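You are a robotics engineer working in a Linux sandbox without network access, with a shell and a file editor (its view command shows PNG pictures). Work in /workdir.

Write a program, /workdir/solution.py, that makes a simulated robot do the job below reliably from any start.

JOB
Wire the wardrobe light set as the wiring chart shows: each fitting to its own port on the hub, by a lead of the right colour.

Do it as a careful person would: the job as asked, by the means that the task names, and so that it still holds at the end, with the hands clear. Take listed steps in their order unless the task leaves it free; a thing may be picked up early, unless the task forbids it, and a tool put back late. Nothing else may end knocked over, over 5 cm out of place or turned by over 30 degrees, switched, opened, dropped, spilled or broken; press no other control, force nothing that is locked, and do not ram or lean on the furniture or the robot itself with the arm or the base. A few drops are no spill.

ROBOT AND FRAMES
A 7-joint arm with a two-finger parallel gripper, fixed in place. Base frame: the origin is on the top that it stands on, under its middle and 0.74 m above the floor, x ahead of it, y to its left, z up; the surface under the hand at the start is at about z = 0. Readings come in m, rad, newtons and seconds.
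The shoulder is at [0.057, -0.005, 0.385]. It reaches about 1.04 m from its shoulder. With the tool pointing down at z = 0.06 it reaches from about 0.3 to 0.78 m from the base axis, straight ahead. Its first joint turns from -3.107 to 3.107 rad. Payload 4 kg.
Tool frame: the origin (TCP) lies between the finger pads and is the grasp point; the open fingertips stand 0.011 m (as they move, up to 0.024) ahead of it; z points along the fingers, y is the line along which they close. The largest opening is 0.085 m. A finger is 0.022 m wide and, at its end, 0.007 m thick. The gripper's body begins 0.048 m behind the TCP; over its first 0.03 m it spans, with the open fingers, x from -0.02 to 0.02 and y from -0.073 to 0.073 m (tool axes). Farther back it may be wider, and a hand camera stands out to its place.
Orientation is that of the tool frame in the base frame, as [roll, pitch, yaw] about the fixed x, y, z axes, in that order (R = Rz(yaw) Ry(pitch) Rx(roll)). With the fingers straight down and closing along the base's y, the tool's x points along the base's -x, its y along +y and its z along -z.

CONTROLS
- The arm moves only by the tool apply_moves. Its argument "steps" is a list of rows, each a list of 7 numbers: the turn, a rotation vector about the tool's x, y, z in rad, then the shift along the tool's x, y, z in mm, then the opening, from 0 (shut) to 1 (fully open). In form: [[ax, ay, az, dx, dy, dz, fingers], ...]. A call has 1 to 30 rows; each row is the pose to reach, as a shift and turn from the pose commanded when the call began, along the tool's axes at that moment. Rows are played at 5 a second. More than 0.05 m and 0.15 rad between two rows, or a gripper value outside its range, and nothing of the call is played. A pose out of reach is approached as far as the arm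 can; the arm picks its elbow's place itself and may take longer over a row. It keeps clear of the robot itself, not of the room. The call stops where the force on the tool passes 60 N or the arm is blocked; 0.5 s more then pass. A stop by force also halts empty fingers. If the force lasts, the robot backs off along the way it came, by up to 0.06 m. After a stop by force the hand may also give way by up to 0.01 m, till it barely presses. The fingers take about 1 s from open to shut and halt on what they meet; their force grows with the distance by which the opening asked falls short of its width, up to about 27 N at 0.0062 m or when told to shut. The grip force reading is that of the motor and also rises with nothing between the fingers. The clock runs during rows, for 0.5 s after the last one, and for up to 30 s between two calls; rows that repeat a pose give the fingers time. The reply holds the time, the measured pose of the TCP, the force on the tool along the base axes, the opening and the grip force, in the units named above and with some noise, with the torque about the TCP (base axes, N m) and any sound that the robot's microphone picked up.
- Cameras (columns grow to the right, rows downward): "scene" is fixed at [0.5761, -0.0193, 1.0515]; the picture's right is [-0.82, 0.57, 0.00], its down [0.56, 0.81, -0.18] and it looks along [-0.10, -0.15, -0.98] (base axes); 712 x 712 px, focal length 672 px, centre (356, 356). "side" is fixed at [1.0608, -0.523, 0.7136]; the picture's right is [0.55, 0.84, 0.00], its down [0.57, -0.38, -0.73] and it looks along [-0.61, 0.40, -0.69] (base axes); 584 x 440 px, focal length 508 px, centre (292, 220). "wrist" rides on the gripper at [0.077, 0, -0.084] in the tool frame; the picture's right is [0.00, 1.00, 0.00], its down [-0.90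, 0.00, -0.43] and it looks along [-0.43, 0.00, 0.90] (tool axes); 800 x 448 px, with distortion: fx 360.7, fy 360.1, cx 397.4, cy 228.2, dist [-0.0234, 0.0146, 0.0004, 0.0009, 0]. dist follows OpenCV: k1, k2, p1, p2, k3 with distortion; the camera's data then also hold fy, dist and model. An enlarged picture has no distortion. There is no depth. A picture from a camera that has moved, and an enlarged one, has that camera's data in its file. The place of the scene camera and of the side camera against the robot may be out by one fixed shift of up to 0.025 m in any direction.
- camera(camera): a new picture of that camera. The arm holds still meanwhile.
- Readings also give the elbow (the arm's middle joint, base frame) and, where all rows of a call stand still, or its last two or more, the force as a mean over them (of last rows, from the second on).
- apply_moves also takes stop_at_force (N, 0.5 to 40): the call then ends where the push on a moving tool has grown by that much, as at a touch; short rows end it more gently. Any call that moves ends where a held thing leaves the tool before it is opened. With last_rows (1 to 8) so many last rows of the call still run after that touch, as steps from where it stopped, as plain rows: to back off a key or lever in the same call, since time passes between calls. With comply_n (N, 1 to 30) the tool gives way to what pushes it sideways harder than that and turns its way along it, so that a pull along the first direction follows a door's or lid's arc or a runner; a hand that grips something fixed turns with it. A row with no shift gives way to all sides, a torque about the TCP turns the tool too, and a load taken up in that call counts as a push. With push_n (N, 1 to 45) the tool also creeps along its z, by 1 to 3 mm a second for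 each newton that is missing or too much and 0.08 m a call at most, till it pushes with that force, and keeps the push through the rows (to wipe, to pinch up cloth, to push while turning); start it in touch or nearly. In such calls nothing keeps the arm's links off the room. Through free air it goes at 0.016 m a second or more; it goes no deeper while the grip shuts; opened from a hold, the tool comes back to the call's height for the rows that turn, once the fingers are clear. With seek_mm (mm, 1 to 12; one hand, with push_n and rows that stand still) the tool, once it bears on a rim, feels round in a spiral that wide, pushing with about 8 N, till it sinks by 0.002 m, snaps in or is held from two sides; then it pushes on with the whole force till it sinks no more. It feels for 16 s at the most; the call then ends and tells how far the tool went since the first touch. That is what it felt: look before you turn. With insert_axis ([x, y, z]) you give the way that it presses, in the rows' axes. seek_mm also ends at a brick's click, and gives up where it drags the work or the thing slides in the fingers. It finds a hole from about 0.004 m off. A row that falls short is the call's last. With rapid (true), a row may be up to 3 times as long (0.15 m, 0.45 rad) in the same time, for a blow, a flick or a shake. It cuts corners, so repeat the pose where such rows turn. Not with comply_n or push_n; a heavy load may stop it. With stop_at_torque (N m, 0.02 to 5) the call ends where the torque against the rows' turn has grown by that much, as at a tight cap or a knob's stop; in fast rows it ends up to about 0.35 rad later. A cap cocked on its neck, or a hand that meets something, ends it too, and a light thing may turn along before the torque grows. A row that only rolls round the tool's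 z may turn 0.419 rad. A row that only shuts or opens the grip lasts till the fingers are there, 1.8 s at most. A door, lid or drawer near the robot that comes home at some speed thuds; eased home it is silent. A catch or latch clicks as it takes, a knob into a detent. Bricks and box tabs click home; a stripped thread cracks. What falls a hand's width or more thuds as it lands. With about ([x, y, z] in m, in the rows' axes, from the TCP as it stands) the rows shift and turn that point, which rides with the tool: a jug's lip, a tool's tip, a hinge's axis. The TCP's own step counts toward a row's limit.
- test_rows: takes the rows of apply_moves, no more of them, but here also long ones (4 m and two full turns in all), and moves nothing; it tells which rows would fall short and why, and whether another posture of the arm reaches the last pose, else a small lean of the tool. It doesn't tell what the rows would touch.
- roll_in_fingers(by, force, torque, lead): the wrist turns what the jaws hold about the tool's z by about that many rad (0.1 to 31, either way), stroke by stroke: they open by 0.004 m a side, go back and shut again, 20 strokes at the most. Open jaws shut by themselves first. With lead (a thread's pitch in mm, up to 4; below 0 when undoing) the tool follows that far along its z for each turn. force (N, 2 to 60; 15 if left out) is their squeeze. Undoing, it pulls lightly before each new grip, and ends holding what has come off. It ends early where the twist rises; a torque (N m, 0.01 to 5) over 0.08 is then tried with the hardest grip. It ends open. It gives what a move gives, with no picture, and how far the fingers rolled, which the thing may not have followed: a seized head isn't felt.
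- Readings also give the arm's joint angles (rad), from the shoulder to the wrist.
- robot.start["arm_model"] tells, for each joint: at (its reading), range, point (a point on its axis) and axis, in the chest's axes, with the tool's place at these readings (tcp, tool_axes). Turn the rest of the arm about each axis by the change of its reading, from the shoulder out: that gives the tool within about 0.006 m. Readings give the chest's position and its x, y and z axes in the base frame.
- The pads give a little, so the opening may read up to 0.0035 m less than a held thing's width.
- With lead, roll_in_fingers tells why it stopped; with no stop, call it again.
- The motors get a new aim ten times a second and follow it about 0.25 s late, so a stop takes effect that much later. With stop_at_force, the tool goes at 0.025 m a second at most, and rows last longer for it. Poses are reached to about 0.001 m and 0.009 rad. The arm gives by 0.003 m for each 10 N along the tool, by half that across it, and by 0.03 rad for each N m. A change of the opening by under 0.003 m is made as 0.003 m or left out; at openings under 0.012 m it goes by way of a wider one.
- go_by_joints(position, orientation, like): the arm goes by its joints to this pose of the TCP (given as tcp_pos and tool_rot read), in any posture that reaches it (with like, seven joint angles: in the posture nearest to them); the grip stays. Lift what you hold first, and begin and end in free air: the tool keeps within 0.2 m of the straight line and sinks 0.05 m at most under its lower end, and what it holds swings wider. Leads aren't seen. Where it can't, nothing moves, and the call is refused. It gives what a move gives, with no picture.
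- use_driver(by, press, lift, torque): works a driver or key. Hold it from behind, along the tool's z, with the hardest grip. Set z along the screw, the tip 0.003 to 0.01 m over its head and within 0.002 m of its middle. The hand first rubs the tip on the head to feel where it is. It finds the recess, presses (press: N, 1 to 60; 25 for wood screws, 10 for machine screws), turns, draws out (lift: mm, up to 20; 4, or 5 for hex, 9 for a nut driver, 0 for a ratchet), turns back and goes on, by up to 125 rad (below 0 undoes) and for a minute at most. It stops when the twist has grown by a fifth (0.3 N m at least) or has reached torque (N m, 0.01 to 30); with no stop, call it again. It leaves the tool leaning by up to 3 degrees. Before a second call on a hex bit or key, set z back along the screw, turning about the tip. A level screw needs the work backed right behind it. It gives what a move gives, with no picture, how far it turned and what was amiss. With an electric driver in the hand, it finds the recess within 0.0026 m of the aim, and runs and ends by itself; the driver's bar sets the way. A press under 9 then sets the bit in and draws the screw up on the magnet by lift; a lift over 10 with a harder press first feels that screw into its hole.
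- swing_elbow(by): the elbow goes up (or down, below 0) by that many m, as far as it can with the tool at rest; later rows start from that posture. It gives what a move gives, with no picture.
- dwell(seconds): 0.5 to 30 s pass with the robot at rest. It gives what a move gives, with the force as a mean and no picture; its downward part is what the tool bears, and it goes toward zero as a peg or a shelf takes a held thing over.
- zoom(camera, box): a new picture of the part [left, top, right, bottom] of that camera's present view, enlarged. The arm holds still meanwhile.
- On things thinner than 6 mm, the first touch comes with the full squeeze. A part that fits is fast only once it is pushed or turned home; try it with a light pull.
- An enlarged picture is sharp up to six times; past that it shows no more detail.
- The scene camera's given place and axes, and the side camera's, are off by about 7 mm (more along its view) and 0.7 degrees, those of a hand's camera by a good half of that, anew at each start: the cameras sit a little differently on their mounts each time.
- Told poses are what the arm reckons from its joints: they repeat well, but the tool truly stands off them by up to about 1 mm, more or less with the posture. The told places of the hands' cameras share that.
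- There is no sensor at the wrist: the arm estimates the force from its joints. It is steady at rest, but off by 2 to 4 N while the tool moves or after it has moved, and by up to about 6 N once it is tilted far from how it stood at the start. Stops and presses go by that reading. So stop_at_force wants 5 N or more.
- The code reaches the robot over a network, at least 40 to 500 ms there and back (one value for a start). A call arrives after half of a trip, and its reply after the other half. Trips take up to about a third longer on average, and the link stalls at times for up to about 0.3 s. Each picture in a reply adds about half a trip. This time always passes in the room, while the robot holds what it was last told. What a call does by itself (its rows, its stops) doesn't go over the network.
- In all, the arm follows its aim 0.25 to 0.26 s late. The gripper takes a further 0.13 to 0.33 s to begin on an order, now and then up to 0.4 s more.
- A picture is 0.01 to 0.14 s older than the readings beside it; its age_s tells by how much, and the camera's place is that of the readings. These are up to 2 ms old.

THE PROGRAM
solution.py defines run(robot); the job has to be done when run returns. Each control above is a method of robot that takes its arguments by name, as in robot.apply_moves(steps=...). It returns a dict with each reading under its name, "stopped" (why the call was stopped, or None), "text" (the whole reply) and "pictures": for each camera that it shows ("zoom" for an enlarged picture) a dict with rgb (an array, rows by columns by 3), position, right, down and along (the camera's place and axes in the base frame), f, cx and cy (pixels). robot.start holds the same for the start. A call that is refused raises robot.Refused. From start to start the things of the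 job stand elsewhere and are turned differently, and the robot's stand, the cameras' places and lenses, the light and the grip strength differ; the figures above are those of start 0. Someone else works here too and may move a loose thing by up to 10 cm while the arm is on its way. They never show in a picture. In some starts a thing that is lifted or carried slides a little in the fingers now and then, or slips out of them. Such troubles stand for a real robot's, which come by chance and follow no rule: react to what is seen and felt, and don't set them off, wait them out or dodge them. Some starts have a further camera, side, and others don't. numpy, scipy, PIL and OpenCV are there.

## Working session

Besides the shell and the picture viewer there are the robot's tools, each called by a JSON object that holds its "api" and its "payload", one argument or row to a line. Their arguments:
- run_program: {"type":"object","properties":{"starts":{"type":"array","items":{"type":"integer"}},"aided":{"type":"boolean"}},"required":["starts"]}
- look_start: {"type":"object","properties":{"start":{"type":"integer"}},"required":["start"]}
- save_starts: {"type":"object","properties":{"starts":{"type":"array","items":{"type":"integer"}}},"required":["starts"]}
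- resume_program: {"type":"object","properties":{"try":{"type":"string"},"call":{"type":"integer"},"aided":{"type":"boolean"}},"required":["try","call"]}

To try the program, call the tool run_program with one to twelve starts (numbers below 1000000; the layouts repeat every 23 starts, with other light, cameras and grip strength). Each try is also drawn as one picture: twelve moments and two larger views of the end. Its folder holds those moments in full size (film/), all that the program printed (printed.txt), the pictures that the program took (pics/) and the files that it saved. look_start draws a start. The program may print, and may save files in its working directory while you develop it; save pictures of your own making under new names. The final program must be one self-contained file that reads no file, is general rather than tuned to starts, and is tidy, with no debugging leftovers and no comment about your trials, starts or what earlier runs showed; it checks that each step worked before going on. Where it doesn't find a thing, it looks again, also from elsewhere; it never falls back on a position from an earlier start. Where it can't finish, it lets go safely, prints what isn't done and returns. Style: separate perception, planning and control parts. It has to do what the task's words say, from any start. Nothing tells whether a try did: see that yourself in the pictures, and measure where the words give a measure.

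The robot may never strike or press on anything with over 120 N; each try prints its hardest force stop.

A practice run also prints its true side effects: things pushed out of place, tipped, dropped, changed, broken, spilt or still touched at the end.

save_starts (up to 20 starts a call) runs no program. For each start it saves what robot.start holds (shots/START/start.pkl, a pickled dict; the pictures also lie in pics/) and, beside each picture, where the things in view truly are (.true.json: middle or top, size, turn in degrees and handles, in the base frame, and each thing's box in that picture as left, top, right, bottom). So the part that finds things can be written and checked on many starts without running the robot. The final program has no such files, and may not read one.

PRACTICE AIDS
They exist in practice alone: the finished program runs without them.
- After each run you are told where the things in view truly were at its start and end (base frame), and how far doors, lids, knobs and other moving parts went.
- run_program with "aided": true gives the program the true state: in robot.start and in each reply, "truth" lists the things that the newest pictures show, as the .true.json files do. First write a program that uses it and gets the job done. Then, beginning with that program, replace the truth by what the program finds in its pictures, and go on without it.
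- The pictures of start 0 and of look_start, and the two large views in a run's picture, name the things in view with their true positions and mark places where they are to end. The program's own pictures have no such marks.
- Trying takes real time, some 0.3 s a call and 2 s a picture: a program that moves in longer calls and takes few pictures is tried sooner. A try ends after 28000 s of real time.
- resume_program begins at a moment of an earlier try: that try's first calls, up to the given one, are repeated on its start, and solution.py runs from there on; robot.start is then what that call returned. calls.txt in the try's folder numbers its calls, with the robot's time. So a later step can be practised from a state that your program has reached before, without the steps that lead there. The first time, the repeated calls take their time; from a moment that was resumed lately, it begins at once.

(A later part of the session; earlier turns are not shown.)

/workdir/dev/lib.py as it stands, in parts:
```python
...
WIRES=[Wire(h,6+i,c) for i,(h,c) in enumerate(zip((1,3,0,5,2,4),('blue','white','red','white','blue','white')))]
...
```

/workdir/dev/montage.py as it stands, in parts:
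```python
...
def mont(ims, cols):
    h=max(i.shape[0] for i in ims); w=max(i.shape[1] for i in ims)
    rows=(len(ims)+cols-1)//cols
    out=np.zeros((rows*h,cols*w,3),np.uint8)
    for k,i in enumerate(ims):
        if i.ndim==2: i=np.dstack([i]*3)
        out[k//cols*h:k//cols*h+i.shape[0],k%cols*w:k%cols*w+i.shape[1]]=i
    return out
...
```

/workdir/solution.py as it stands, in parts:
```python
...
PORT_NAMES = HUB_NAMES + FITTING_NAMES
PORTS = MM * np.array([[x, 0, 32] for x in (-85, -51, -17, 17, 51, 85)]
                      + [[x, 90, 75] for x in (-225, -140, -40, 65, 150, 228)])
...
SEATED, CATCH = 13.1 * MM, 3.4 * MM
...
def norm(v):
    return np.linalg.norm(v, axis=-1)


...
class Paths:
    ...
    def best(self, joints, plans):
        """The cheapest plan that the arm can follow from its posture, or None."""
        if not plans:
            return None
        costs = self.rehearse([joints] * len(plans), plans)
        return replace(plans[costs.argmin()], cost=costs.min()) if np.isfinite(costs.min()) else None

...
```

{"api": "run_program", "payload": {
  "starts": [2000,2001,2002,2003,2004,2005,2006,2007,2008,2009,2010,2011]
}}

```text
start 2000: the program ran to its end; ended at 1186 s after 594 calls; force stops 0; side effects: none; picture: runs/037_start2000/film.png
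truly, at the start (base frame, m): blue lead middle [0.326, 0.743, 0.002]; blue plug middle [0.417, 0.807, 0.006], turned -66.0 degrees; blue plug middle [0.435, 0.766, 0.006], turned -66.0 degrees; white lead middle [0.14, 0.636, 0.004]; white plug middle [0.243, 0.677, 0.005], turned -80.0 degrees; white plug middle [0.251, 0.633, 0.006], turned -80.0 degrees; red lead middle [0.238, 0.638, 0.006]; red plug middle [0.352, 0.648, 0.006], turned -114.0 degrees; red plug middle [0.335, 0.608, 0.005], turned -114.0 degrees; white lead middle [0.19, 0.252, 0.002]; white plug middle [0.283, 0.266, 0.006], turned -68.0 degrees; white plug middle [0.3, 0.225, 0.006], turned -68.0 degrees; blue lead middle [0.12, 0.229, 0.002]; blue plug middle [0.227, 0.197, 0.006], turned -118.0 degrees; blue plug middle [0.206, 0.159, 0.006], turned -118.0 degrees; white lead middle [0.3, 0.038, 0.002]
truly, at the end (base frame, m): blue lead middle [0.262, 0.576, 0.05]; blue plug middle [0.386, 0.665, 0.076], turned 88.0 degrees; blue plug middle [0.297, 0.491, 0.032], turned -90.0 degrees; white lead middle [0.26, 0.299, 0.027]; white plug middle [0.386, 0.212, 0.076], turned -90.0 degrees; white plug middle [0.297, 0.389, 0.032], turned -90.0 degrees; red lead middle [0.265, 0.452, 0.035]; red plug middle [0.297, 0.525, 0.032], turned -90.0 degrees; red plug middle [0.387, 0.48, 0.076], turned -90.0 degrees; white lead middle [0.262, 0.518, 0.037]; white plug middle [0.387, 0.58, 0.075], turned 91.0 degrees; white plug middle [0.297, 0.423, 0.032], turned -90.0 degrees; blue lead middle [0.254, 0.35, 0.027]; blue plug middle [0.296, 0.457, 0.032], turned -90.0 degrees; blue plug middle [0.386, 0.29, 0.075], turned -90.0 degrees; white lead middle [0.263, 0.323, 0.036]
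Setback: the fingers met something on the way down.
Wired: LEFT DOOR to A (blue).
Wired: SPOT to 1 (white).
Wired: DRIVER to IN (red).
Wired: DRAWER to 3 (white).
Wired: RIGHT DOOR to B (blue).
Wired: HINGE to 2 (white).

start 2001: the program ran to its end; ended at 1100 s after 531 calls; force stops 0; side effects: none; picture: runs/037_start2001/film.png
truly, at the start (base frame, m): blue lead middle [0.738, -0.147, 0.003]; blue plug middle [0.771, -0.255, 0.006], turned -175.0 degrees; blue plug middle [0.707, -0.258, 0.006], turned 171.0 degrees; white lead middle [0.701, -0.24, 0.002]; white plug middle [0.755, -0.337, 0.006], turned -164.0 degrees; white plug middle [0.713, -0.35, 0.006], turned -164.0 degrees; red lead middle [0.507, -0.139, 0.002]; red plug middle [0.581, -0.223, 0.006], turned -150.0 degrees; red plug middle [0.543, -0.245, 0.006], turned -150.0 degrees; white lead middle [0.254, -0.148, 0.002]; white plug middle [0.246, -0.259, 0.006], turned 165.0 degrees; white plug middle [0.203, -0.247, 0.006], turned 165.0 degrees; blue lead middle [0.154, -0.228, 0.002]; blue plug middle [0.182, -0.336, 0.006], turned -177.0 degrees; blue plug middle [0.138, -0.339, 0.006], turned -177.0 degrees; white lead middle [-0.026, -0.2, 0.002]
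truly, at the end (base frame, m): blue lead middle [0.351, -0.254, 0.026]; blue plug middle [0.457, -0.297, 0.032], turned -180.0 degrees; blue plug middle [0.29, -0.387, 0.076], turned 179.0 degrees; white lead middle [0.526, -0.254, 0.028]; white plug middle [0.58, -0.387, 0.075], turned -180.0 degrees; white plug middle [0.423, -0.297, 0.032], turned 180.0 degrees; red lead middle [0.46, -0.259, 0.049]; red plug middle [0.48, -0.387, 0.076], turned 0.0 degrees; red plug middle [0.525, -0.297, 0.033], turned -180.0 degrees; white lead middle [0.275, -0.272, 0.036]; white plug middle [0.212, -0.387, 0.076], turned -1.0 degrees; white plug middle [0.389, -0.297, 0.032], turned -179.0 degrees; blue lead middle [0.599, -0.254, 0.03]; blue plug middle [0.665, -0.387, 0.076], turned 180.0 degrees; blue plug middle [0.491, -0.297, 0.032], turned 180.0 degrees; white lead middle [0.328, -0.261, 0.044]
Wired: LEFT DOOR to A (blue).
Wired: SPOT to 1 (white).
Wired: DRIVER to IN (red).
Wired: DRAWER to 3 (white).
Wired: RIGHT DOOR to B (blue).
Wired: HINGE to 2 (white).

start 2002: the program ran to its end; ended at 1331 s after 593 calls; force stops 0; side effects: none; picture: runs/037_start2002/film.png
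truly, at the start (base frame, m): blue lead middle [0.236, -0.128, 0.002]; blue plug middle [0.15, -0.058, 0.006], turned 39.0 degrees; blue plug middle [0.184, -0.03, 0.006], turned 39.0 degrees; white lead middle [0.403, -0.101, 0.002]; white plug middle [0.297, -0.07, 0.006], turned 63.0 degrees; white plug middle [0.317, -0.031, 0.006], turned 63.0 degrees; red lead middle [0.492, -0.04, 0.002]; red plug middle [0.4, 0.022, 0.006], turned 44.0 degrees; red plug middle [0.431, 0.053, 0.006], turned 44.0 degrees; white lead middle [0.68, 0.161, 0.002]; white plug middle [0.594, 0.231, 0.006], turned 39.0 degrees; white plug middle [0.628, 0.259, 0.006], turned 39.0 degrees; blue lead middle [0.702, 0.254, 0.002]; blue plug middle [0.646, 0.35, 0.006], turned 19.0 degrees; blue plug middle [0.688, 0.364, 0.006], turned 19.0 degrees; white lead middle [0.616, 0.44, 0.002]
truly, at the end (base frame, m): blue lead middle [0.385, 0.041, 0.027]; blue plug middle [0.247, 0.086, 0.076], turned 47.0 degrees; blue plug middle [0.433, 0.145, 0.032], turned -135.0 degrees; white lead middle [0.504, 0.187, 0.046]; white plug middle [0.452, 0.291, 0.076], turned -135.0 degrees; white plug middle [0.529, 0.242, 0.032], turned -135.0 degrees; red lead middle [0.417, 0.085, 0.041]; red plug middle [0.409, 0.121, 0.032], turned -135.0 degrees; red plug middle [0.377, 0.217, 0.075], turned -135.0 degrees; white lead middle [0.439, 0.09, 0.028]; white plug middle [0.307, 0.146, 0.076], turned 45.0 degrees; white plug middle [0.481, 0.193, 0.032], turned 45.0 degrees; blue lead middle [0.552, 0.206, 0.034]; blue plug middle [0.457, 0.169, 0.032], turned 45.0 degrees; blue plug middle [0.511, 0.351, 0.075], turned -136.0 degrees; white lead middle [0.61, 0.274, 0.03]
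Setback: the fingers met something on the way down.
Wired: LEFT DOOR to A (blue).
Wired: SPOT to 1 (white).
Wired: DRIVER to IN (red).
Wired: DRAWER to 3 (white).
Wired: RIGHT DOOR to B (blue).
Wired: HINGE to 2 (white).

start 2003: the program ran to its end; ended at 1233 s after 620 calls; force stops 0; side effects: none; picture: runs/037_start2003/film.png
truly, at the start (base frame, m): blue lead middle [0.828, 0.213, 0.002]; blue plug middle [0.902, 0.129, 0.006], turned -150.0 degrees; blue plug middle [0.864, 0.107, 0.006], turned -150.0 degrees; white lead middle [0.755, 0.415, 0.002]; white plug middle [0.8, 0.313, 0.006], turned -167.0 degrees; white plug middle [0.757, 0.304, 0.006], turned -167.0 degrees; red lead middle [0.64, 0.419, 0.002]; red plug middle [0.648, 0.307, 0.006], turned 172.0 degrees; red plug middle [0.604, 0.313, 0.006], turned 172.0 degrees; white lead middle [0.393, 0.435, 0.002]; white plug middle [0.44, 0.335, 0.006], turned -166.0 degrees; white plug middle [0.398, 0.324, 0.006], turned -166.0 degrees; blue lead middle [0.306, 0.351, 0.002]; blue plug middle [0.296, 0.24, 0.006], turned 163.0 degrees; blue plug middle [0.253, 0.252, 0.006], turned 163.0 degrees; white lead middle [0.036, 0.39, 0.002]
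truly, at the end (base frame, m): blue lead middle [0.404, 0.278, 0.035]; blue plug middle [0.507, 0.253, 0.032], turned 1.0 degrees; blue plug middle [0.34, 0.163, 0.075], turned 0.0 degrees; white lead middle [0.443, 0.299, 0.042]; white plug middle [0.405, 0.253, 0.032], turned 0.0 degrees; white plug middle [0.425, 0.163, 0.076], turned 179.0 degrees; red lead middle [0.515, 0.296, 0.035]; red plug middle [0.575, 0.253, 0.032], turned -180.0 degrees; red plug middle [0.53, 0.163, 0.075], turned 180.0 degrees; white lead middle [0.576, 0.283, 0.035]; white plug middle [0.473, 0.253, 0.032], turned 180.0 degrees; white plug middle [0.63, 0.163, 0.076], turned -180.0 degrees; blue lead middle [0.628, 0.292, 0.029]; blue plug middle [0.541, 0.253, 0.032], turned 180.0 degrees; blue plug middle [0.715, 0.163, 0.076], turned -180.0 degrees; white lead middle [0.329, 0.294, 0.028]
Wired: LEFT DOOR to A (blue).
Wired: SPOT to 1 (white).
Wired: DRIVER to IN (red).
Wired: DRAWER to 3 (white).
Wired: RIGHT DOOR to B (blue).
Wired: HINGE to 2 (white).

start 2004: the program ran to its end; ended at 1259 s after 569 calls; force stops 0; side effects: none; picture: runs/037_start2004/film.png
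truly, at the start (base frame, m): blue lead middle [0.348, 0.243, 0.002]; blue plug middle [0.456, 0.215, 0.006], turned -116.0 degrees; blue plug middle [0.437, 0.175, 0.006], turned -116.0 degrees; white lead middle [0.434, 0.128, 0.002]; white plug middle [0.509, 0.042, 0.006], turned -169.0 degrees; white plug middle [0.466, 0.034, 0.006], turned -169.0 degrees; red lead middle [0.253, 0.046, 0.002]; red plug middle [0.364, 0.042, 0.006], turned -103.0 degrees; red plug middle [0.354, -0.001, 0.006], turned -103.0 degrees; white lead middle [0.003, -0.193, 0.002]; white plug middle [0.109, -0.226, 0.006], turned -119.0 degrees; white plug middle [0.088, -0.265, 0.006], turned -119.0 degrees; blue lead middle [-0.022, -0.321, 0.002]; blue plug middle [0.089, -0.329, 0.006], turned -106.0 degrees; blue plug middle [0.077, -0.372, 0.006], turned -106.0 degrees; white lead middle [-0.123, -0.425, 0.002]
truly, at the end (base frame, m): blue lead middle [0.146, -0.143, 0.026]; blue plug middle [0.25, -0.099, 0.032], turned -135.0 degrees; blue plug middle [0.196, -0.28, 0.075], turned -135.0 degrees; white lead middle [0.26, -0.026, 0.027]; white plug middle [0.401, -0.075, 0.075], turned -135.0 degrees; white plug middle [0.226, -0.122, 0.032], turned -135.0 degrees; red lead middle [0.231, -0.08, 0.04]; red plug middle [0.33, -0.146, 0.075], turned -135.0 degrees; red plug middle [0.298, -0.051, 0.032], turned -135.0 degrees; white lead middle [0.095, -0.196, 0.028]; white plug middle [0.202, -0.147, 0.031], turned -134.0 degrees; white plug middle [0.14, -0.335, 0.076], turned -135.0 degrees; blue lead middle [0.328, 0.014, 0.032]; blue plug middle [0.274, -0.074, 0.032], turned -136.0 degrees; blue plug middle [0.461, -0.015, 0.076], turned -135.0 degrees; white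 lead middle [0.131, -0.176, 0.034]
Wired: LEFT DOOR to A (blue).
Wired: SPOT to 1 (white).
Wired: DRIVER to IN (red).
Wired: DRAWER to 3 (white).
Wired: RIGHT DOOR to B (blue).
Wired: HINGE to 2 (white).

start 2005: the program ran to its end; ended at 1181 s after 567 calls; force stops 0; side effects: none; picture: runs/037_start2005/film.png
truly, at the start (base frame, m): blue lead middle [0.559, 0.111, 0.002]; blue plug middle [0.671, 0.111, 0.006], turned -102.0 degrees; blue plug middle [0.662, 0.067, 0.006], turned -102.0 degrees; white lead middle [0.475, 0.118, 0.003]; white plug middle [0.562, 0.05, 0.006], turned -135.0 degrees; white plug middle [0.531, 0.021, 0.006], turned -140.0 degrees; red lead middle [0.328, 0.123, 0.002]; red plug middle [0.408, 0.044, 0.006], turned -146.0 degrees; red plug middle [0.371, 0.02, 0.006], turned -146.0 degrees; white lead middle [0.031, -0.222, 0.003]; white plug middle [0.142, -0.212, 0.006], turned -97.0 degrees; white plug middle [0.135, -0.257, 0.006], turned -97.0 degrees; blue lead middle [0.074, -0.267, 0.002]; blue plug middle [0.166, -0.331, 0.006], turned -137.0 degrees; blue plug middle [0.133, -0.36, 0.006], turned -135.0 degrees; white lead middle [0.057, -0.436, 0.002]
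truly, at the end (base frame, m): blue lead middle [0.383, 0.016, 0.03]; blue plug middle [0.345, -0.075, 0.032], turned -135.0 degrees; blue plug middle [0.531, -0.015, 0.076], turned -134.0 degrees; white lead middle [0.174, -0.201, 0.022]; white plug middle [0.211, -0.336, 0.075], turned -135.0 degrees; white plug middle [0.273, -0.147, 0.032], turned -135.0 degrees; red lead middle [0.296, -0.07, 0.043]; red plug middle [0.401, -0.146, 0.074], turned 45.0 degrees; red plug middle [0.369, -0.051, 0.032], turned -135.0 degrees; white lead middle [0.34, -0.019, 0.028]; white plug middle [0.471, -0.075, 0.075], turned -135.0 degrees; white plug middle [0.297, -0.123, 0.032], turned -135.0 degrees; blue lead middle [0.232, -0.148, 0.026]; blue plug middle [0.266, -0.28, 0.076], turned -135.0 degrees; blue plug middle [0.321, -0.099, 0.032], turned -135.0 degrees; white lead middle [0.204, -0.168, 0.029]
Wired: LEFT DOOR to A (blue).
Wired: SPOT to 1 (white).
Wired: DRIVER to IN (red).
Wired: DRAWER to 3 (white).
Wired: RIGHT DOOR to B (blue).
Wired: HINGE to 2 (white).

start 2006: the program ran to its end; ended at 1226 s after 581 calls; force stops 0; side effects: none; picture: runs/037_start2006/film.png
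truly, at the start (base frame, m): blue lead middle [0.185, 0.799, 0.002]; blue plug middle [0.289, 0.84, 0.006], turned -80.0 degrees; blue plug middle [0.297, 0.797, 0.006], turned -80.0 degrees; white lead middle [0.278, 0.759, 0.002]; white plug middle [0.389, 0.781, 0.006], turned -95.0 degrees; white plug middle [0.385, 0.737, 0.006], turned -95.0 degrees; red lead middle [0.101, 0.661, 0.002]; red plug middle [0.213, 0.666, 0.006], turned -99.0 degrees; red plug middle [0.206, 0.622, 0.006], turned -99.0 degrees; white lead middle [0.181, 0.278, 0.002]; white plug middle [0.292, 0.27, 0.006], turned -105.0 degrees; white plug middle [0.28, 0.228, 0.006], turned -105.0 degrees; blue lead middle [0.248, 0.186, 0.002]; blue plug middle [0.359, 0.193, 0.006], turned -98.0 degrees; blue plug middle [0.353, 0.149, 0.006], turned -98.0 degrees; white lead middle [0.322, 0.081, 0.002]
truly, at the end (base frame, m): blue lead middle [0.263, 0.594, 0.035]; blue plug middle [0.387, 0.665, 0.075], turned -88.0 degrees; blue plug middle [0.297, 0.491, 0.032], turned 89.0 degrees; white lead middle [0.258, 0.402, 0.038]; white plug middle [0.387, 0.375, 0.076], turned 90.0 degrees; white plug middle [0.297, 0.355, 0.032], turned 90.0 degrees; red lead middle [0.264, 0.541, 0.036]; red plug middle [0.387, 0.48, 0.075], turned -90.0 degrees; red plug middle [0.297, 0.525, 0.032], turned -90.0 degrees; white lead middle [0.264, 0.503, 0.029]; white plug middle [0.296, 0.423, 0.032], turned -90.0 degrees; white plug middle [0.387, 0.58, 0.075], turned -90.0 degrees; blue lead middle [0.258, 0.348, 0.029]; blue plug middle [0.387, 0.29, 0.075], turned 90.0 degrees; blue plug middle [0.297, 0.457, 0.032], turned -90.0 degrees; white lead middle [0.256, 0.277, 0.028]
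Wired: LEFT DOOR to A (blue).
Wired: SPOT to 1 (white).
Wired: DRIVER to IN (red).
Wired: DRAWER to 3 (white).
Wired: RIGHT DOOR to B (blue).
Wired: HINGE to 2 (white).

start 2007: the program ran to its end; ended at 1111 s after 563 calls; force stops 0; side effects: none; picture: runs/037_start2007/film.png
truly, at the start (base frame, m): blue lead middle [0.824, -0.375, 0.002]; blue plug middle [0.778, -0.477, 0.006], turned 144.0 degrees; blue plug middle [0.742, -0.451, 0.006], turned 144.0 degrees; white lead middle [0.818, -0.285, 0.003]; white plug middle [0.748, -0.372, 0.006], turned 131.0 degrees; white plug middle [0.722, -0.339, 0.006], turned 133.0 degrees; red lead middle [0.741, -0.287, 0.003]; red plug middle [0.651, -0.354, 0.005], turned 118.0 degrees; red plug middle [0.633, -0.313, 0.006], turned 115.0 degrees; white lead middle [0.609, -0.005, 0.002]; white plug middle [0.548, -0.097, 0.006], turned 135.0 degrees; white plug middle [0.517, -0.066, 0.006], turned 135.0 degrees; blue lead middle [0.374, 0.081, 0.002]; blue plug middle [0.335, -0.024, 0.006], turned 148.0 degrees; blue plug middle [0.298, 0.0, 0.006], turned 148.0 degrees; white lead middle [0.425, 0.184, 0.002]
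truly, at the end (base frame, m): blue lead middle [0.67, -0.255, 0.031]; blue plug middle [0.562, -0.203, 0.032], turned -45.0 degrees; blue plug middle [0.621, -0.39, 0.076], turned -45.0 degrees; white lead middle [0.436, -0.025, 0.037]; white plug middle [0.301, -0.07, 0.076], turned -45.0 degrees; white plug middle [0.489, -0.131, 0.032], turned 135.0 degrees; red lead middle [0.572, -0.154, 0.035]; red plug middle [0.586, -0.227, 0.033], turned 138.0 degrees; red plug middle [0.49, -0.259, 0.076], turned 142.0 degrees; white lead middle [0.607, -0.207, 0.035]; white plug middle [0.514, -0.155, 0.032], turned 134.0 degrees; white plug middle [0.561, -0.33, 0.076], turned 135.0 degrees; blue lead middle [0.479, -0.077, 0.039]; blue plug middle [0.356, -0.125, 0.076], turned -45.0 degrees; blue plug middle [0.538, -0.179, 0.032], turned 136.0 degrees; white lead middle [0.479, -0.06, 0.042]
Wired: LEFT DOOR to A (blue).
Wired: SPOT to 1 (white).
Wired: DRIVER to IN (red).
Wired: DRAWER to 3 (white).
Wired: RIGHT DOOR to B (blue).
Wired: HINGE to 2 (white).

start 2008: the program ran to its end; ended at 1243 s after 605 calls; force stops 0; side effects: none; picture: runs/037_start2008/film.png
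truly, at the start (base frame, m): blue lead middle [0.101, 0.701, 0.003]; blue plug middle [0.213, 0.718, 0.006], turned -93.0 degrees; blue plug middle [0.207, 0.671, 0.006], turned -93.0 degrees; white lead middle [0.216, 0.675, 0.002]; white plug middle [0.308, 0.737, 0.006], turned -67.0 degrees; white plug middle [0.325, 0.696, 0.006], turned -67.0 degrees; red lead middle [0.094, 0.588, 0.002]; red plug middle [0.204, 0.605, 0.006], turned -93.0 degrees; red plug middle [0.202, 0.561, 0.006], turned -93.0 degrees; white lead middle [0.132, 0.342, 0.002]; white plug middle [0.241, 0.36, 0.006], turned -92.0 degrees; white plug middle [0.24, 0.316, 0.006], turned -92.0 degrees; blue lead middle [0.168, 0.155, 0.002]; blue plug middle [0.271, 0.197, 0.006], turned -79.0 degrees; blue plug middle [0.28, 0.154, 0.006], turned -79.0 degrees; white lead middle [0.221, 0.047, 0.002]
truly, at the end (base frame, m): blue lead middle [0.262, 0.355, 0.028]; blue plug middle [0.386, 0.29, 0.076], turned -90.0 degrees; blue plug middle [0.297, 0.457, 0.032], turned -90.0 degrees; white lead middle [0.257, 0.284, 0.028]; white plug middle [0.387, 0.212, 0.076], turned -88.0 degrees; white plug middle [0.297, 0.389, 0.032], turned 90.0 degrees; red lead middle [0.254, 0.464, 0.038]; red plug middle [0.297, 0.525, 0.032], turned 90.0 degrees; red plug middle [0.387, 0.48, 0.075], turned -90.0 degrees; white lead middle [0.261, 0.504, 0.03]; white plug middle [0.297, 0.423, 0.032], turned -90.0 degrees; white plug middle [0.387, 0.58, 0.076], turned -90.0 degrees; blue lead middle [0.261, 0.59, 0.025]; blue plug middle [0.297, 0.491, 0.032], turned -90.0 degrees; blue plug middle [0.387, 0.665, 0.076], turned -90.0 degrees; white lead middle [0.253, 0.402, 0.041]
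Wired: LEFT DOOR to A (blue).
Wired: SPOT to 1 (white).
Wired: DRIVER to IN (red).
Wired: DRAWER to 3 (white).
Wired: RIGHT DOOR to B (blue).
Wired: HINGE to 2 (white).

start 2009: the program ran to its end; ended at 1153 s after 543 calls; force stops 0; side effects: none; picture: runs/037_start2009/film.png
truly, at the start (base frame, m): blue lead middle [0.629, 0.179, 0.002]; blue plug middle [0.697, 0.09, 0.006], turned -154.0 degrees; blue plug middle [0.657, 0.071, 0.006], turned -154.0 degrees; white lead middle [0.373, 0.128, 0.003]; white plug middle [0.482, 0.12, 0.005], turned -108.0 degrees; white plug middle [0.473, 0.076, 0.005], turned -108.0 degrees; red lead middle [0.331, 0.088, 0.003]; red plug middle [0.386, -0.015, 0.005], turned -158.0 degrees; red plug middle [0.342, -0.017, 0.006], turned -162.0 degrees; white lead middle [0.105, -0.228, 0.003]; white plug middle [0.214, -0.252, 0.005], turned -112.0 degrees; white plug middle [0.195, -0.291, 0.006], turned -114.0 degrees; blue lead middle [0.048, -0.253, 0.003]; blue plug middle [0.125, -0.327, 0.006], turned -147.0 degrees; blue plug middle [0.103, -0.352, 0.006], turned -141.0 degrees; white lead middle [-0.077, -0.346, 0.002]
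truly, at the end (base frame, m): blue lead middle [0.224, -0.137, 0.025]; blue plug middle [0.266, -0.28, 0.076], turned -135.0 degrees; blue plug middle [0.321, -0.099, 0.032], turned -135.0 degrees; white lead middle [0.346, -0.03, 0.031]; white plug middle [0.297, -0.123, 0.032], turned -135.0 degrees; white plug middle [0.471, -0.075, 0.076], turned -135.0 degrees; red lead middle [0.298, -0.057, 0.035]; red plug middle [0.401, -0.146, 0.076], turned 45.0 degrees; red plug middle [0.369, -0.051, 0.032], turned 45.0 degrees; white lead middle [0.229, -0.208, 0.039]; white plug middle [0.273, -0.147, 0.032], turned -135.0 degrees; white plug middle [0.211, -0.335, 0.075], turned -135.0 degrees; blue lead middle [0.391, 0.008, 0.038]; blue plug middle [0.531, -0.015, 0.076], turned 46.0 degrees; blue plug middle [0.345, -0.075, 0.032], turned -135.0 degrees; white lead middle [0.204, -0.174, 0.03]
Wired: LEFT DOOR to A (blue).
Wired: SPOT to 1 (white).
Wired: DRIVER to IN (red).
Wired: DRAWER to 3 (white).
Wired: RIGHT DOOR to B (blue).
Wired: HINGE to 2 (white).

start 2010: the program ran to its end; ended at 1414 s after 650 calls; force stops 0; side effects: none; picture: runs/037_start2010/film.png
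truly, at the start (base frame, m): blue lead middle [0.343, 0.772, 0.002]; blue plug middle [0.453, 0.789, 0.006], turned -93.0 degrees; blue plug middle [0.451, 0.745, 0.006], turned -93.0 degrees; white lead middle [0.254, 0.718, 0.002]; white plug middle [0.364, 0.731, 0.006], turned -95.0 degrees; white plug middle [0.36, 0.687, 0.006], turned -95.0 degrees; red lead middle [0.125, 0.543, 0.002]; red plug middle [0.208, 0.618, 0.006], turned -59.0 degrees; red plug middle [0.23, 0.58, 0.006], turned -59.0 degrees; white lead middle [0.166, 0.263, 0.003]; white plug middle [0.277, 0.261, 0.005], turned -102.0 degrees; white plug middle [0.267, 0.218, 0.005], turned -102.0 degrees; blue lead middle [0.247, 0.277, 0.002]; blue plug middle [0.358, 0.287, 0.006], turned -96.0 degrees; blue plug middle [0.353, 0.243, 0.006], turned -96.0 degrees; white lead middle [0.39, 0.001, 0.002]
truly, at the end (base frame, m): blue lead middle [0.271, 0.599, 0.028]; blue plug middle [0.297, 0.491, 0.032], turned -90.0 degrees; blue plug middle [0.387, 0.665, 0.076], turned -89.0 degrees; white lead middle [0.259, 0.331, 0.032]; white plug middle [0.297, 0.355, 0.033], turned -90.0 degrees; white plug middle [0.387, 0.375, 0.075], turned -90.0 degrees; red lead middle [0.261, 0.539, 0.04]; red plug middle [0.297, 0.525, 0.032], turned 90.0 degrees; red plug middle [0.387, 0.48, 0.076], turned -91.0 degrees; white lead middle [0.255, 0.524, 0.025]; white plug middle [0.387, 0.58, 0.075], turned -89.0 degrees; white plug middle [0.297, 0.423, 0.032], turned -90.0 degrees; blue lead middle [0.254, 0.35, 0.027]; blue plug middle [0.297, 0.457, 0.032], turned -90.0 degrees; blue plug middle [0.387, 0.29, 0.075], turned -90.0 degrees; white lead middle [0.265, 0.274, 0.035]
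Wired: LEFT DOOR to A (blue).
Wired: SPOT to 1 (white).
Wired: DRIVER to IN (red).
Wired: DRAWER to 3 (white).
Wired: RIGHT DOOR to B (blue).
Wired: HINGE to 2 (white).

start 2011: the program ran to its end; ended at 1308 s after 624 calls; force stops 0; side effects: none; picture: runs/037_start2011/film.png
truly, at the start (base frame, m): blue lead middle [0.758, -0.478, 0.002]; blue plug middle [0.67, -0.547, 0.006], turned 117.0 degrees; blue plug middle [0.65, -0.508, 0.006], turned 117.0 degrees; white lead middle [0.79, -0.281, 0.002]; white plug middle [0.716, -0.364, 0.006], turned 127.0 degrees; white plug middle [0.69, -0.329, 0.006], turned 127.0 degrees; red lead middle [0.69, -0.143, 0.002]; red plug middle [0.589, -0.191, 0.006], turned 104.0 degrees; red plug middle [0.578, -0.148, 0.006], turned 104.0 degrees; white lead middle [0.421, 0.105, 0.002]; white plug middle [0.399, -0.003, 0.006], turned 158.0 degrees; white plug middle [0.359, 0.013, 0.006], turned 158.0 degrees; blue lead middle [0.31, 0.144, 0.002]; blue plug middle [0.296, 0.033, 0.006], turned 161.0 degrees; blue plug middle [0.255, 0.047, 0.006], turned 162.0 degrees; white lead middle [0.344, 0.215, 0.003]
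truly, at the end (base frame, m): blue lead middle [0.426, -0.076, 0.031]; blue plug middle [0.285, -0.125, 0.075], turned -45.0 degrees; blue plug middle [0.467, -0.179, 0.032], turned -45.0 degrees; white lead middle [0.369, -0.036, 0.026]; white plug middle [0.23, -0.07, 0.076], turned 135.0 degrees; white plug middle [0.419, -0.131, 0.032], turned 135.0 degrees; red lead middle [0.501, -0.154, 0.033]; red plug middle [0.515, -0.227, 0.032], turned 135.0 degrees; red plug middle [0.42, -0.259, 0.075], turned 135.0 degrees; white lead middle [0.527, -0.186, 0.031]; white plug middle [0.443, -0.155, 0.032], turned 135.0 degrees; white plug middle [0.49, -0.33, 0.076], turned 135.0 degrees; blue lead middle [0.578, -0.241, 0.056]; blue plug middle [0.551, -0.39, 0.076], turned -46.0 degrees; blue plug middle [0.491, -0.203, 0.032], turned 135.0 degrees; white lead middle [0.397, -0.06, 0.037]
Setback: the lead is not where it was seen.
Wired: LEFT DOOR to A (blue).
Wired: SPOT to 1 (white).
Wired: DRIVER to IN (red).
Wired: DRAWER to 3 (white).
Wired: RIGHT DOOR to B (blue).
Wired: HINGE to 2 (white).
```

```bash
cd /workdir; ls runs/037_start2007 runs/037_start2007/film; ls runs/037_start2007/pics | tail -30; for d in runs/037_*; do echo $d $(grep -c Wired $d/printed.txt) $(grep -c "Not done" $d/printed.txt) $(grep -c Setback $d/printed.txt); done; tail -5 runs/037_start2007/calls.txt | cut -c1-300; grep -il -E "thud|pop" runs/037_*/calls.txt; cat dev/montage.py
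```

```text
runs/037_start2007:
calls.txt
film
film.png
pics
printed.txt
solution.py

runs/037_start2007/film:
00_0s.png
01_29s.png
02_68s.png
03_109s.png
04_172s.png
05_220s.png
06_331s.png
07_440s.png
08_620s.png
09_771s.png
10_1023s.png
11_1111s.png
595_zoom.json
595_zoom.png
597_zoom.json
597_zoom.png
598_zoom.json
598_zoom.png
599_zoom.json
599_zoom.png
600_zoom.json
600_zoom.png
601_zoom.json
601_zoom.png
602_zoom.json
602_zoom.png
603_zoom.json
603_zoom.png
604_zoom.json
604_zoom.png
605_zoom.json
605_zoom.png
606_zoom.json
606_zoom.png
607_zoom.json
607_zoom.png
609_zoom.json
609_zoom.png
610_zoom.json
610_zoom.png
611_zoom.json
611_zoom.png
runs/037_start2000 6 0 1
runs/037_start2001 6 0 0
runs/037_start2002 6 0 1
runs/037_start2003 6 0 0
runs/037_start2004 6 0 0
runs/037_start2005 6 0 0
runs/037_start2006 6 0 0
runs/037_start2007 6 0 0
runs/037_start2008 6 0 0
runs/037_start2009 6 0 0
runs/037_start2010 6 0 0
runs/037_start2011 6 0 1
559 1109.0 s apply_moves
560 1109.2 s zoom
561 1109.3 s zoom
562 1109.5 s zoom
563 1110.8 s apply_moves
import pickle, numpy as np, cv2, sys
def load(i): return pickle.load(open(f'/workdir/shots/{i}/start.pkl','rb'))
def mont(ims, cols):
    h=max(i.shape[0] for i in ims); w=max(i.shape[1] for i in ims)
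    rows=(len(ims)+cols-1)//cols
    out=np.zeros((rows*h,cols*w,3),np.uint8)
    for k,i in enumerate(ims):
        if i.ndim==2: i=np.dstack([i]*3)
        out[k//cols*h:k//cols*h+i.shape[0],k%cols*w:k%cols*w+i.shape[1]]=i
    return out
if __name__=='__main__':
    for g in range(0,28,4):
        ims=[]
        for i in range(g,g+4):
            im=np.ascontiguousarray(load(i)['pictures']['scene']['rgb'][...,::-1])
            cv2.putText(im,str(i),(10,30),0,1,(0,255,255),2); ims.append(im)
        cv2.imwrite(f'/workdir/view/m{g//4}.png',mont(ims,2))
```

View /workdir/runs/037_start2007/film.png

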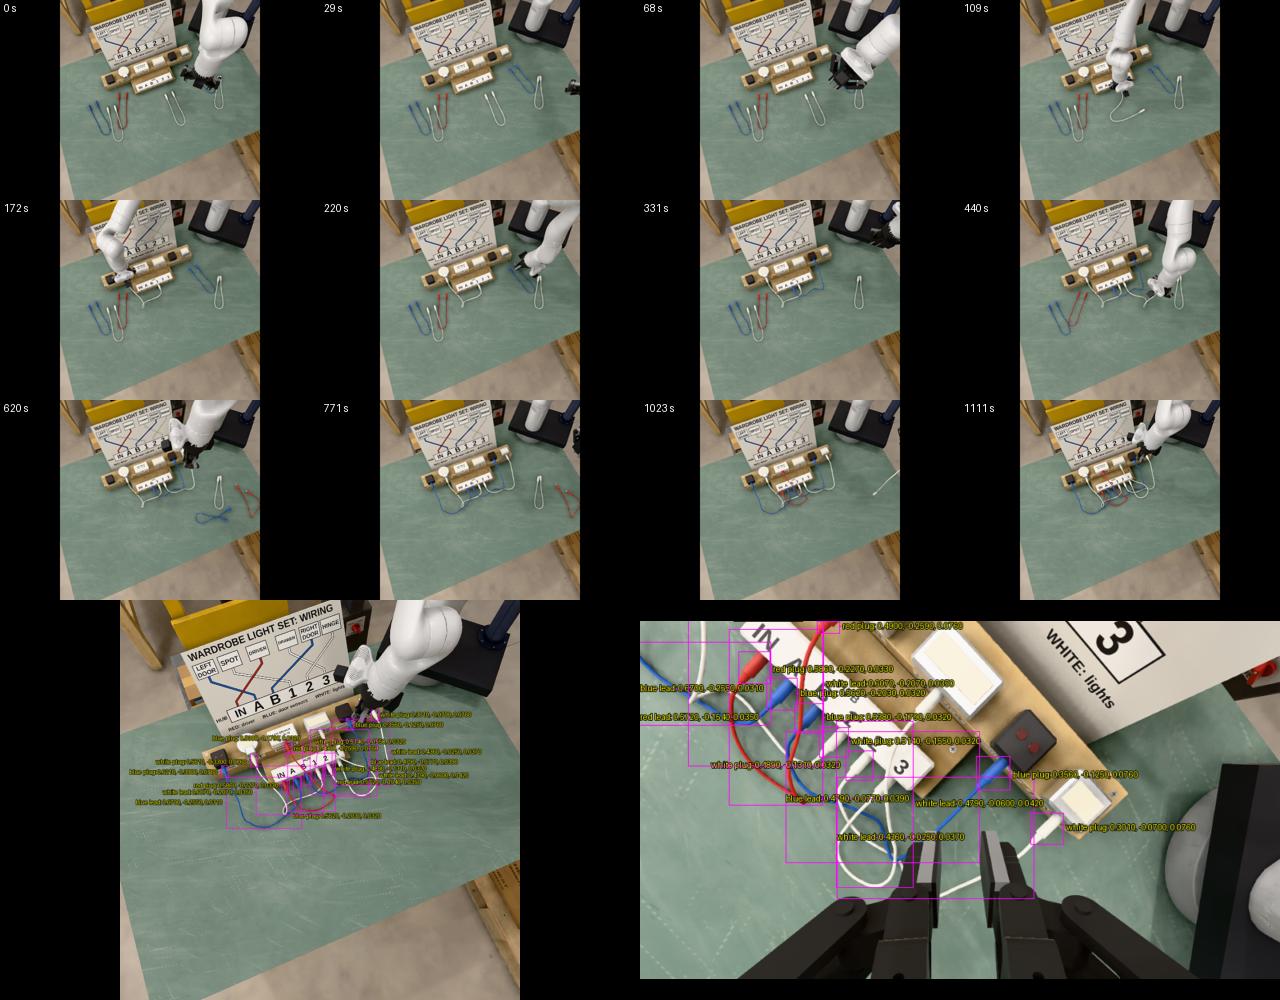

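```bash
cd /workdir/dev; cat > chk037.py <<'P'
from lib import *
T={2000:"386 665 76 297 491 32;386 212 76 297 389 32;297 525 32 387 480 76;387 580 75 297 423 32;296 457 32 386 290 75",
2001:"457 -297 32 290 -387 76;580 -387 75 423 -297 32;480 -387 76 525 -297 33;212 -387 76 389 -297 32;665 -387 76 491 -297 32",
2002:"247 86 76 433 145 32;452 291 76 529 242 32;409 121 32 377 217 75;307 146 76 481 193 32;457 169 32 511 351 75",
2003:"507 253 32 340 163 75;405 253 32 425 163 76;575 253 32 530 163 75;473 253 32 630 163 76;541 253 32 715 163 76",
2004:"250 -99 32 196 -280 75;401 -75 75 226 -122 32;330 -146 75 298 -51 32;202 -147 31 140 -335 76;274 -74 32 461 -15 76",
2005:"345 -75 32 531 -15 76;211 -336 75 273 -147 32;401 -146 74 369 -51 32;471 -75 75 297 -123 32;266 -280 76 321 -99 32",
2006:"387 665 75 297 491 32;387 375 76 297 355 32;387 480 75 297 525 32;296 423 32 387 580 75;387 290 75 297 457 32",
2007:"562 -203 32 621 -390 76;301 -70 76 489 -131 32;586 -227 33 490 -259 76;514 -155 32 561 -330 76;356 -125 76 538 -179 32",
2008:"386 290 76 297 457 32;387 212 76 297 389 32;297 525 32 387 480 75;297 423 32 387 580 76;297 491 32 387 665 76",
2009:"266 -280 76 321 -99 32;297 -123 32 471 -75 76;401 -146 76 369 -51 32;273 -147 32 211 -335 75;531 -15 76 345 -75 32",
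2010:"297 491 32 387 665 76;297 355 33 387 375 75;297 525 32 387 480 76;387 580 75 297 423 32;297 457 32 387 290 75",
2011:"285 -125 75 467 -179 32;230 -70 76 419 -131 32;515 -227 32 420 -259 75;443 -155 32 490 -330 76;551 -390 76 491 -203 32"}
S=(PORTS-[0,SEATED,0])*1000; cols='bwrwb'
want={(w.hub,w.fitting,w.colour[0]) for w in WIRES}
for s,t in T.items():
    P=np.array(t.replace(';',' ').split(),float).reshape(10,3); red=P[4:6][P[4:6,2].argmin()]; best=None
    for a in np.radians(np.arange(0,360,45)):
        R=Rotation.from_euler('z',a).as_matrix(); Q=S@R.T; Q[:,:2]+=red[:2]-Q[0,:2]
        d=np.linalg.norm(P[:,None]-Q,axis=2); k=d.argmin(1); Q[:,:2]+=(P-Q[k]).mean(0)[:2]; e=(P-Q[k])@R
        if best is None or np.abs(e).max()<best[0]: best=np.abs(e).max(),k,e
    k=best[1].reshape(5,2); got={(min(p),max(p),c) for p,c in zip(k,cols)}
    print(s,'pairs ok' if got<=want and len(got)==5 else 'WRONG','max err %.1f mm, along axis %.1f'%(best[0],np.abs(best[2][:,1]).max()),'unlisted',[(PORT_NAMES[a],PORT_NAMES[b]) for a,b,c in want-got])
import glob
rows=[]
for s in T:
    fs=sorted(glob.glob(f'/workdir/runs/037_start{s}/pics/*_zoom.png'))[-12:]
    ims=[cv2.resize(cv2.imread(f),(150,150),interpolation=cv2.INTER_AREA) for f in fs]
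    cv2.putText(ims[0],str(s),(3,16),0,.55,(0,255,255),2); rows+=ims
cv2.imwrite('/workdir/view/end037a.png',mont(rows[:72],12)); cv2.imwrite('/workdir/view/end037b.png',mont(rows[72:],12))
ims=[]
for s in T:
    im=cv2.imread(sorted(glob.glob(f'/workdir/runs/037_start{s}/film.png'))[0])[620:980,640:1280].copy(); cv2.putText(im,str(s),(5,350),0,.8,(0,255,255),2); ims.append(im)
cv2.imwrite('/workdir/view/end037c.png',mont(ims,3))
P
python chk037.py; cmp /workdir/solution.py /workdir/runs/037_start2007/solution.py && echo same
```

```text
2000 pairs ok max err 1.0 mm, along axis 0.6 unlisted [('3', 'DRAWER')]
2001 pairs ok max err 1.0 mm, along axis 0.0 unlisted [('3', 'DRAWER')]
2002 pairs ok max err 1.0 mm, along axis 0.6 unlisted [('2', 'HINGE')]
2003 pairs ok max err 1.0 mm, along axis 0.0 unlisted [('2', 'HINGE')]
2004 pairs ok max err 1.0 mm, along axis 0.6 unlisted [('3', 'DRAWER')]
2005 pairs ok max err 1.0 mm, along axis 0.6 unlisted [('3', 'DRAWER')]
2006 pairs ok max err 1.0 mm, along axis 0.9 unlisted [('2', 'HINGE')]
2007 pairs ok max err 1.0 mm, along axis 0.4 unlisted [('3', 'DRAWER')]
2008 pairs ok max err 1.0 mm, along axis 0.9 unlisted [('3', 'DRAWER')]
2009 pairs ok max err 1.0 mm, along axis 0.5 unlisted [('3', 'DRAWER')]
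2010 pairs ok max err 1.0 mm, along axis 0.0 unlisted [('2', 'HINGE')]
2011 pairs ok max err 1.0 mm, along axis 0.4 unlisted [('3', 'DRAWER')]
same
```

View /workdir/view/end037a.png

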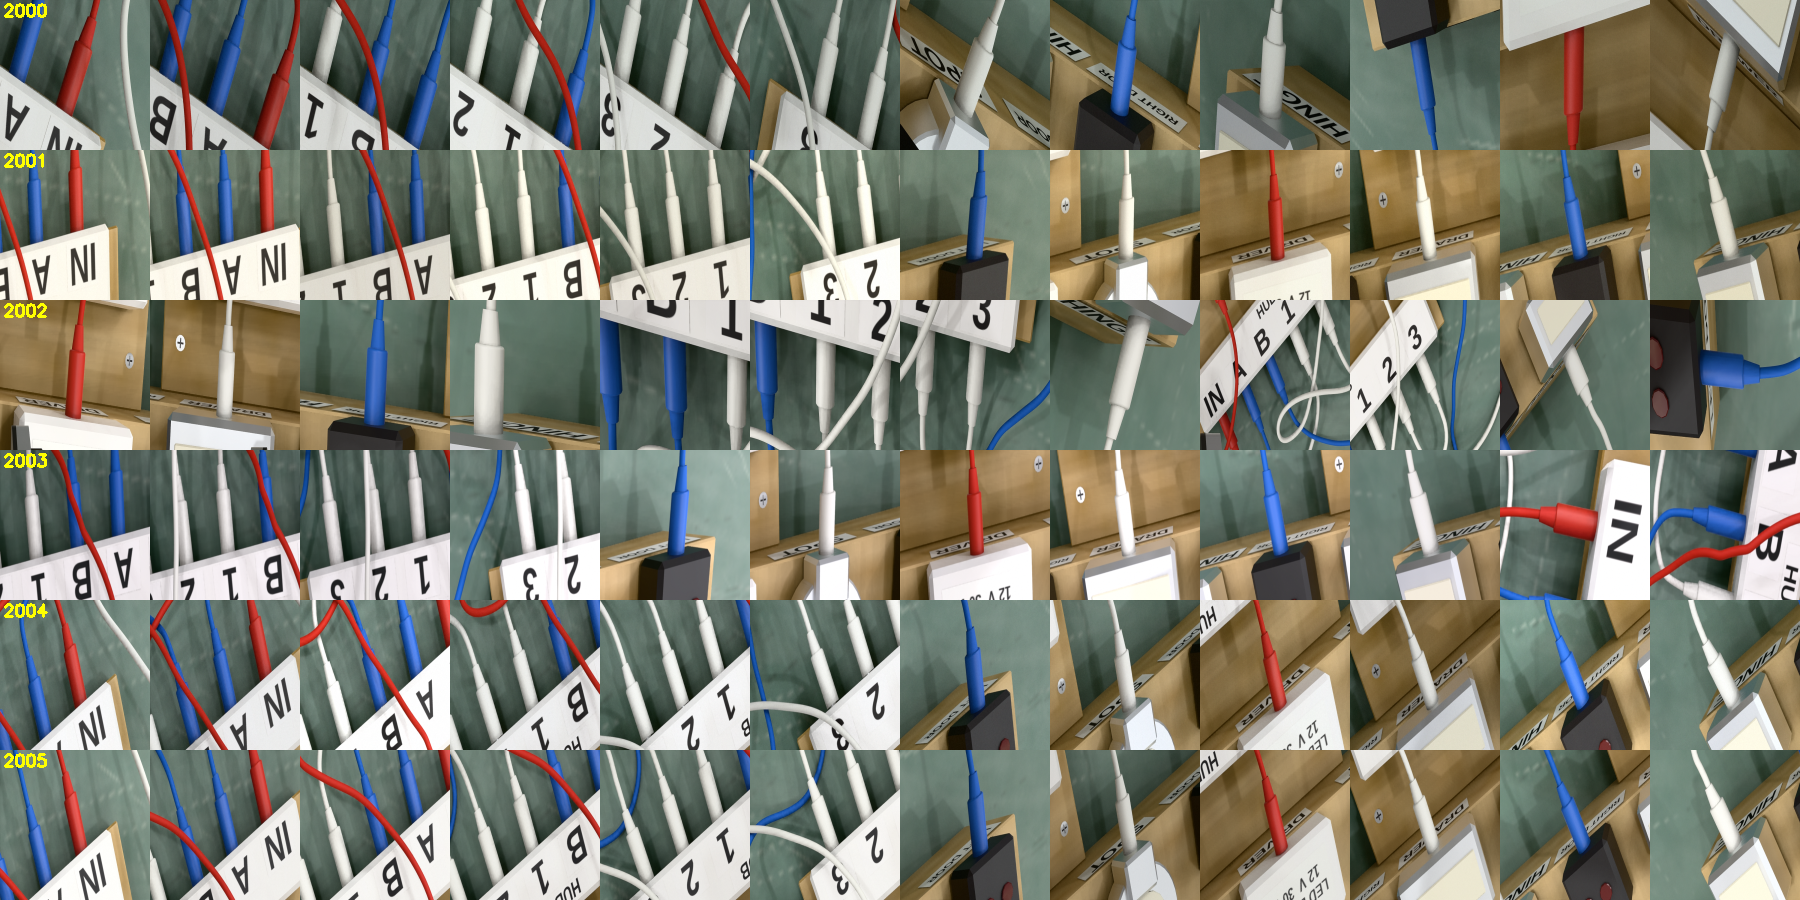

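View /workdir/view/end037b.png

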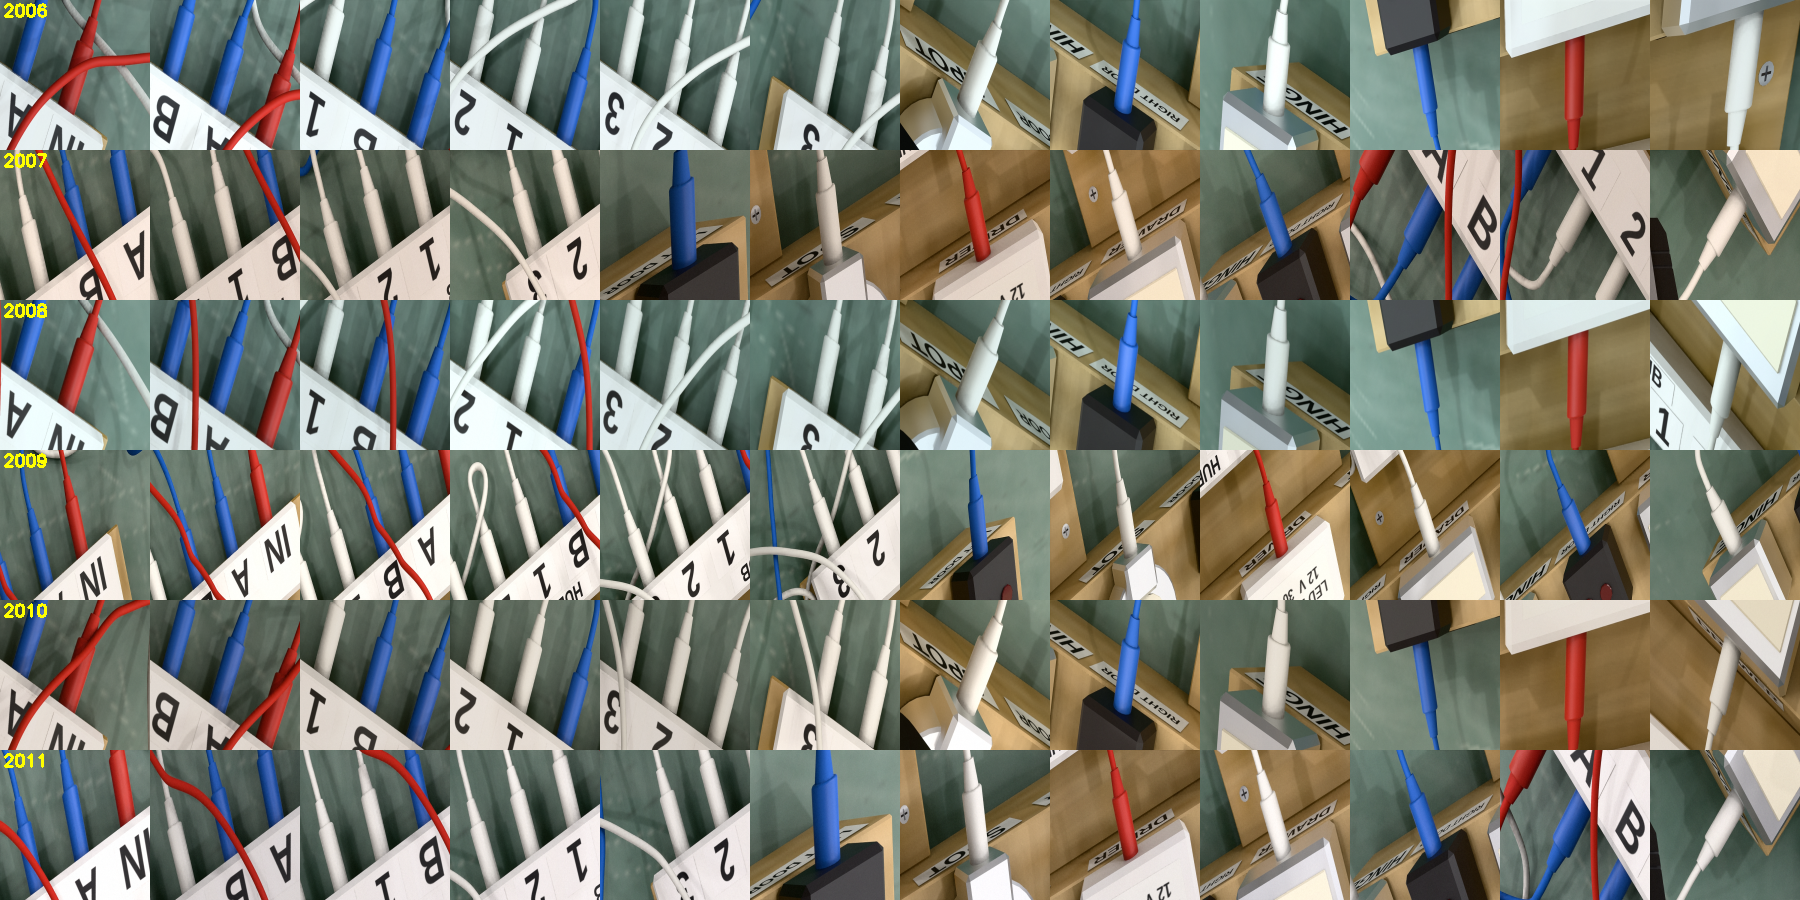

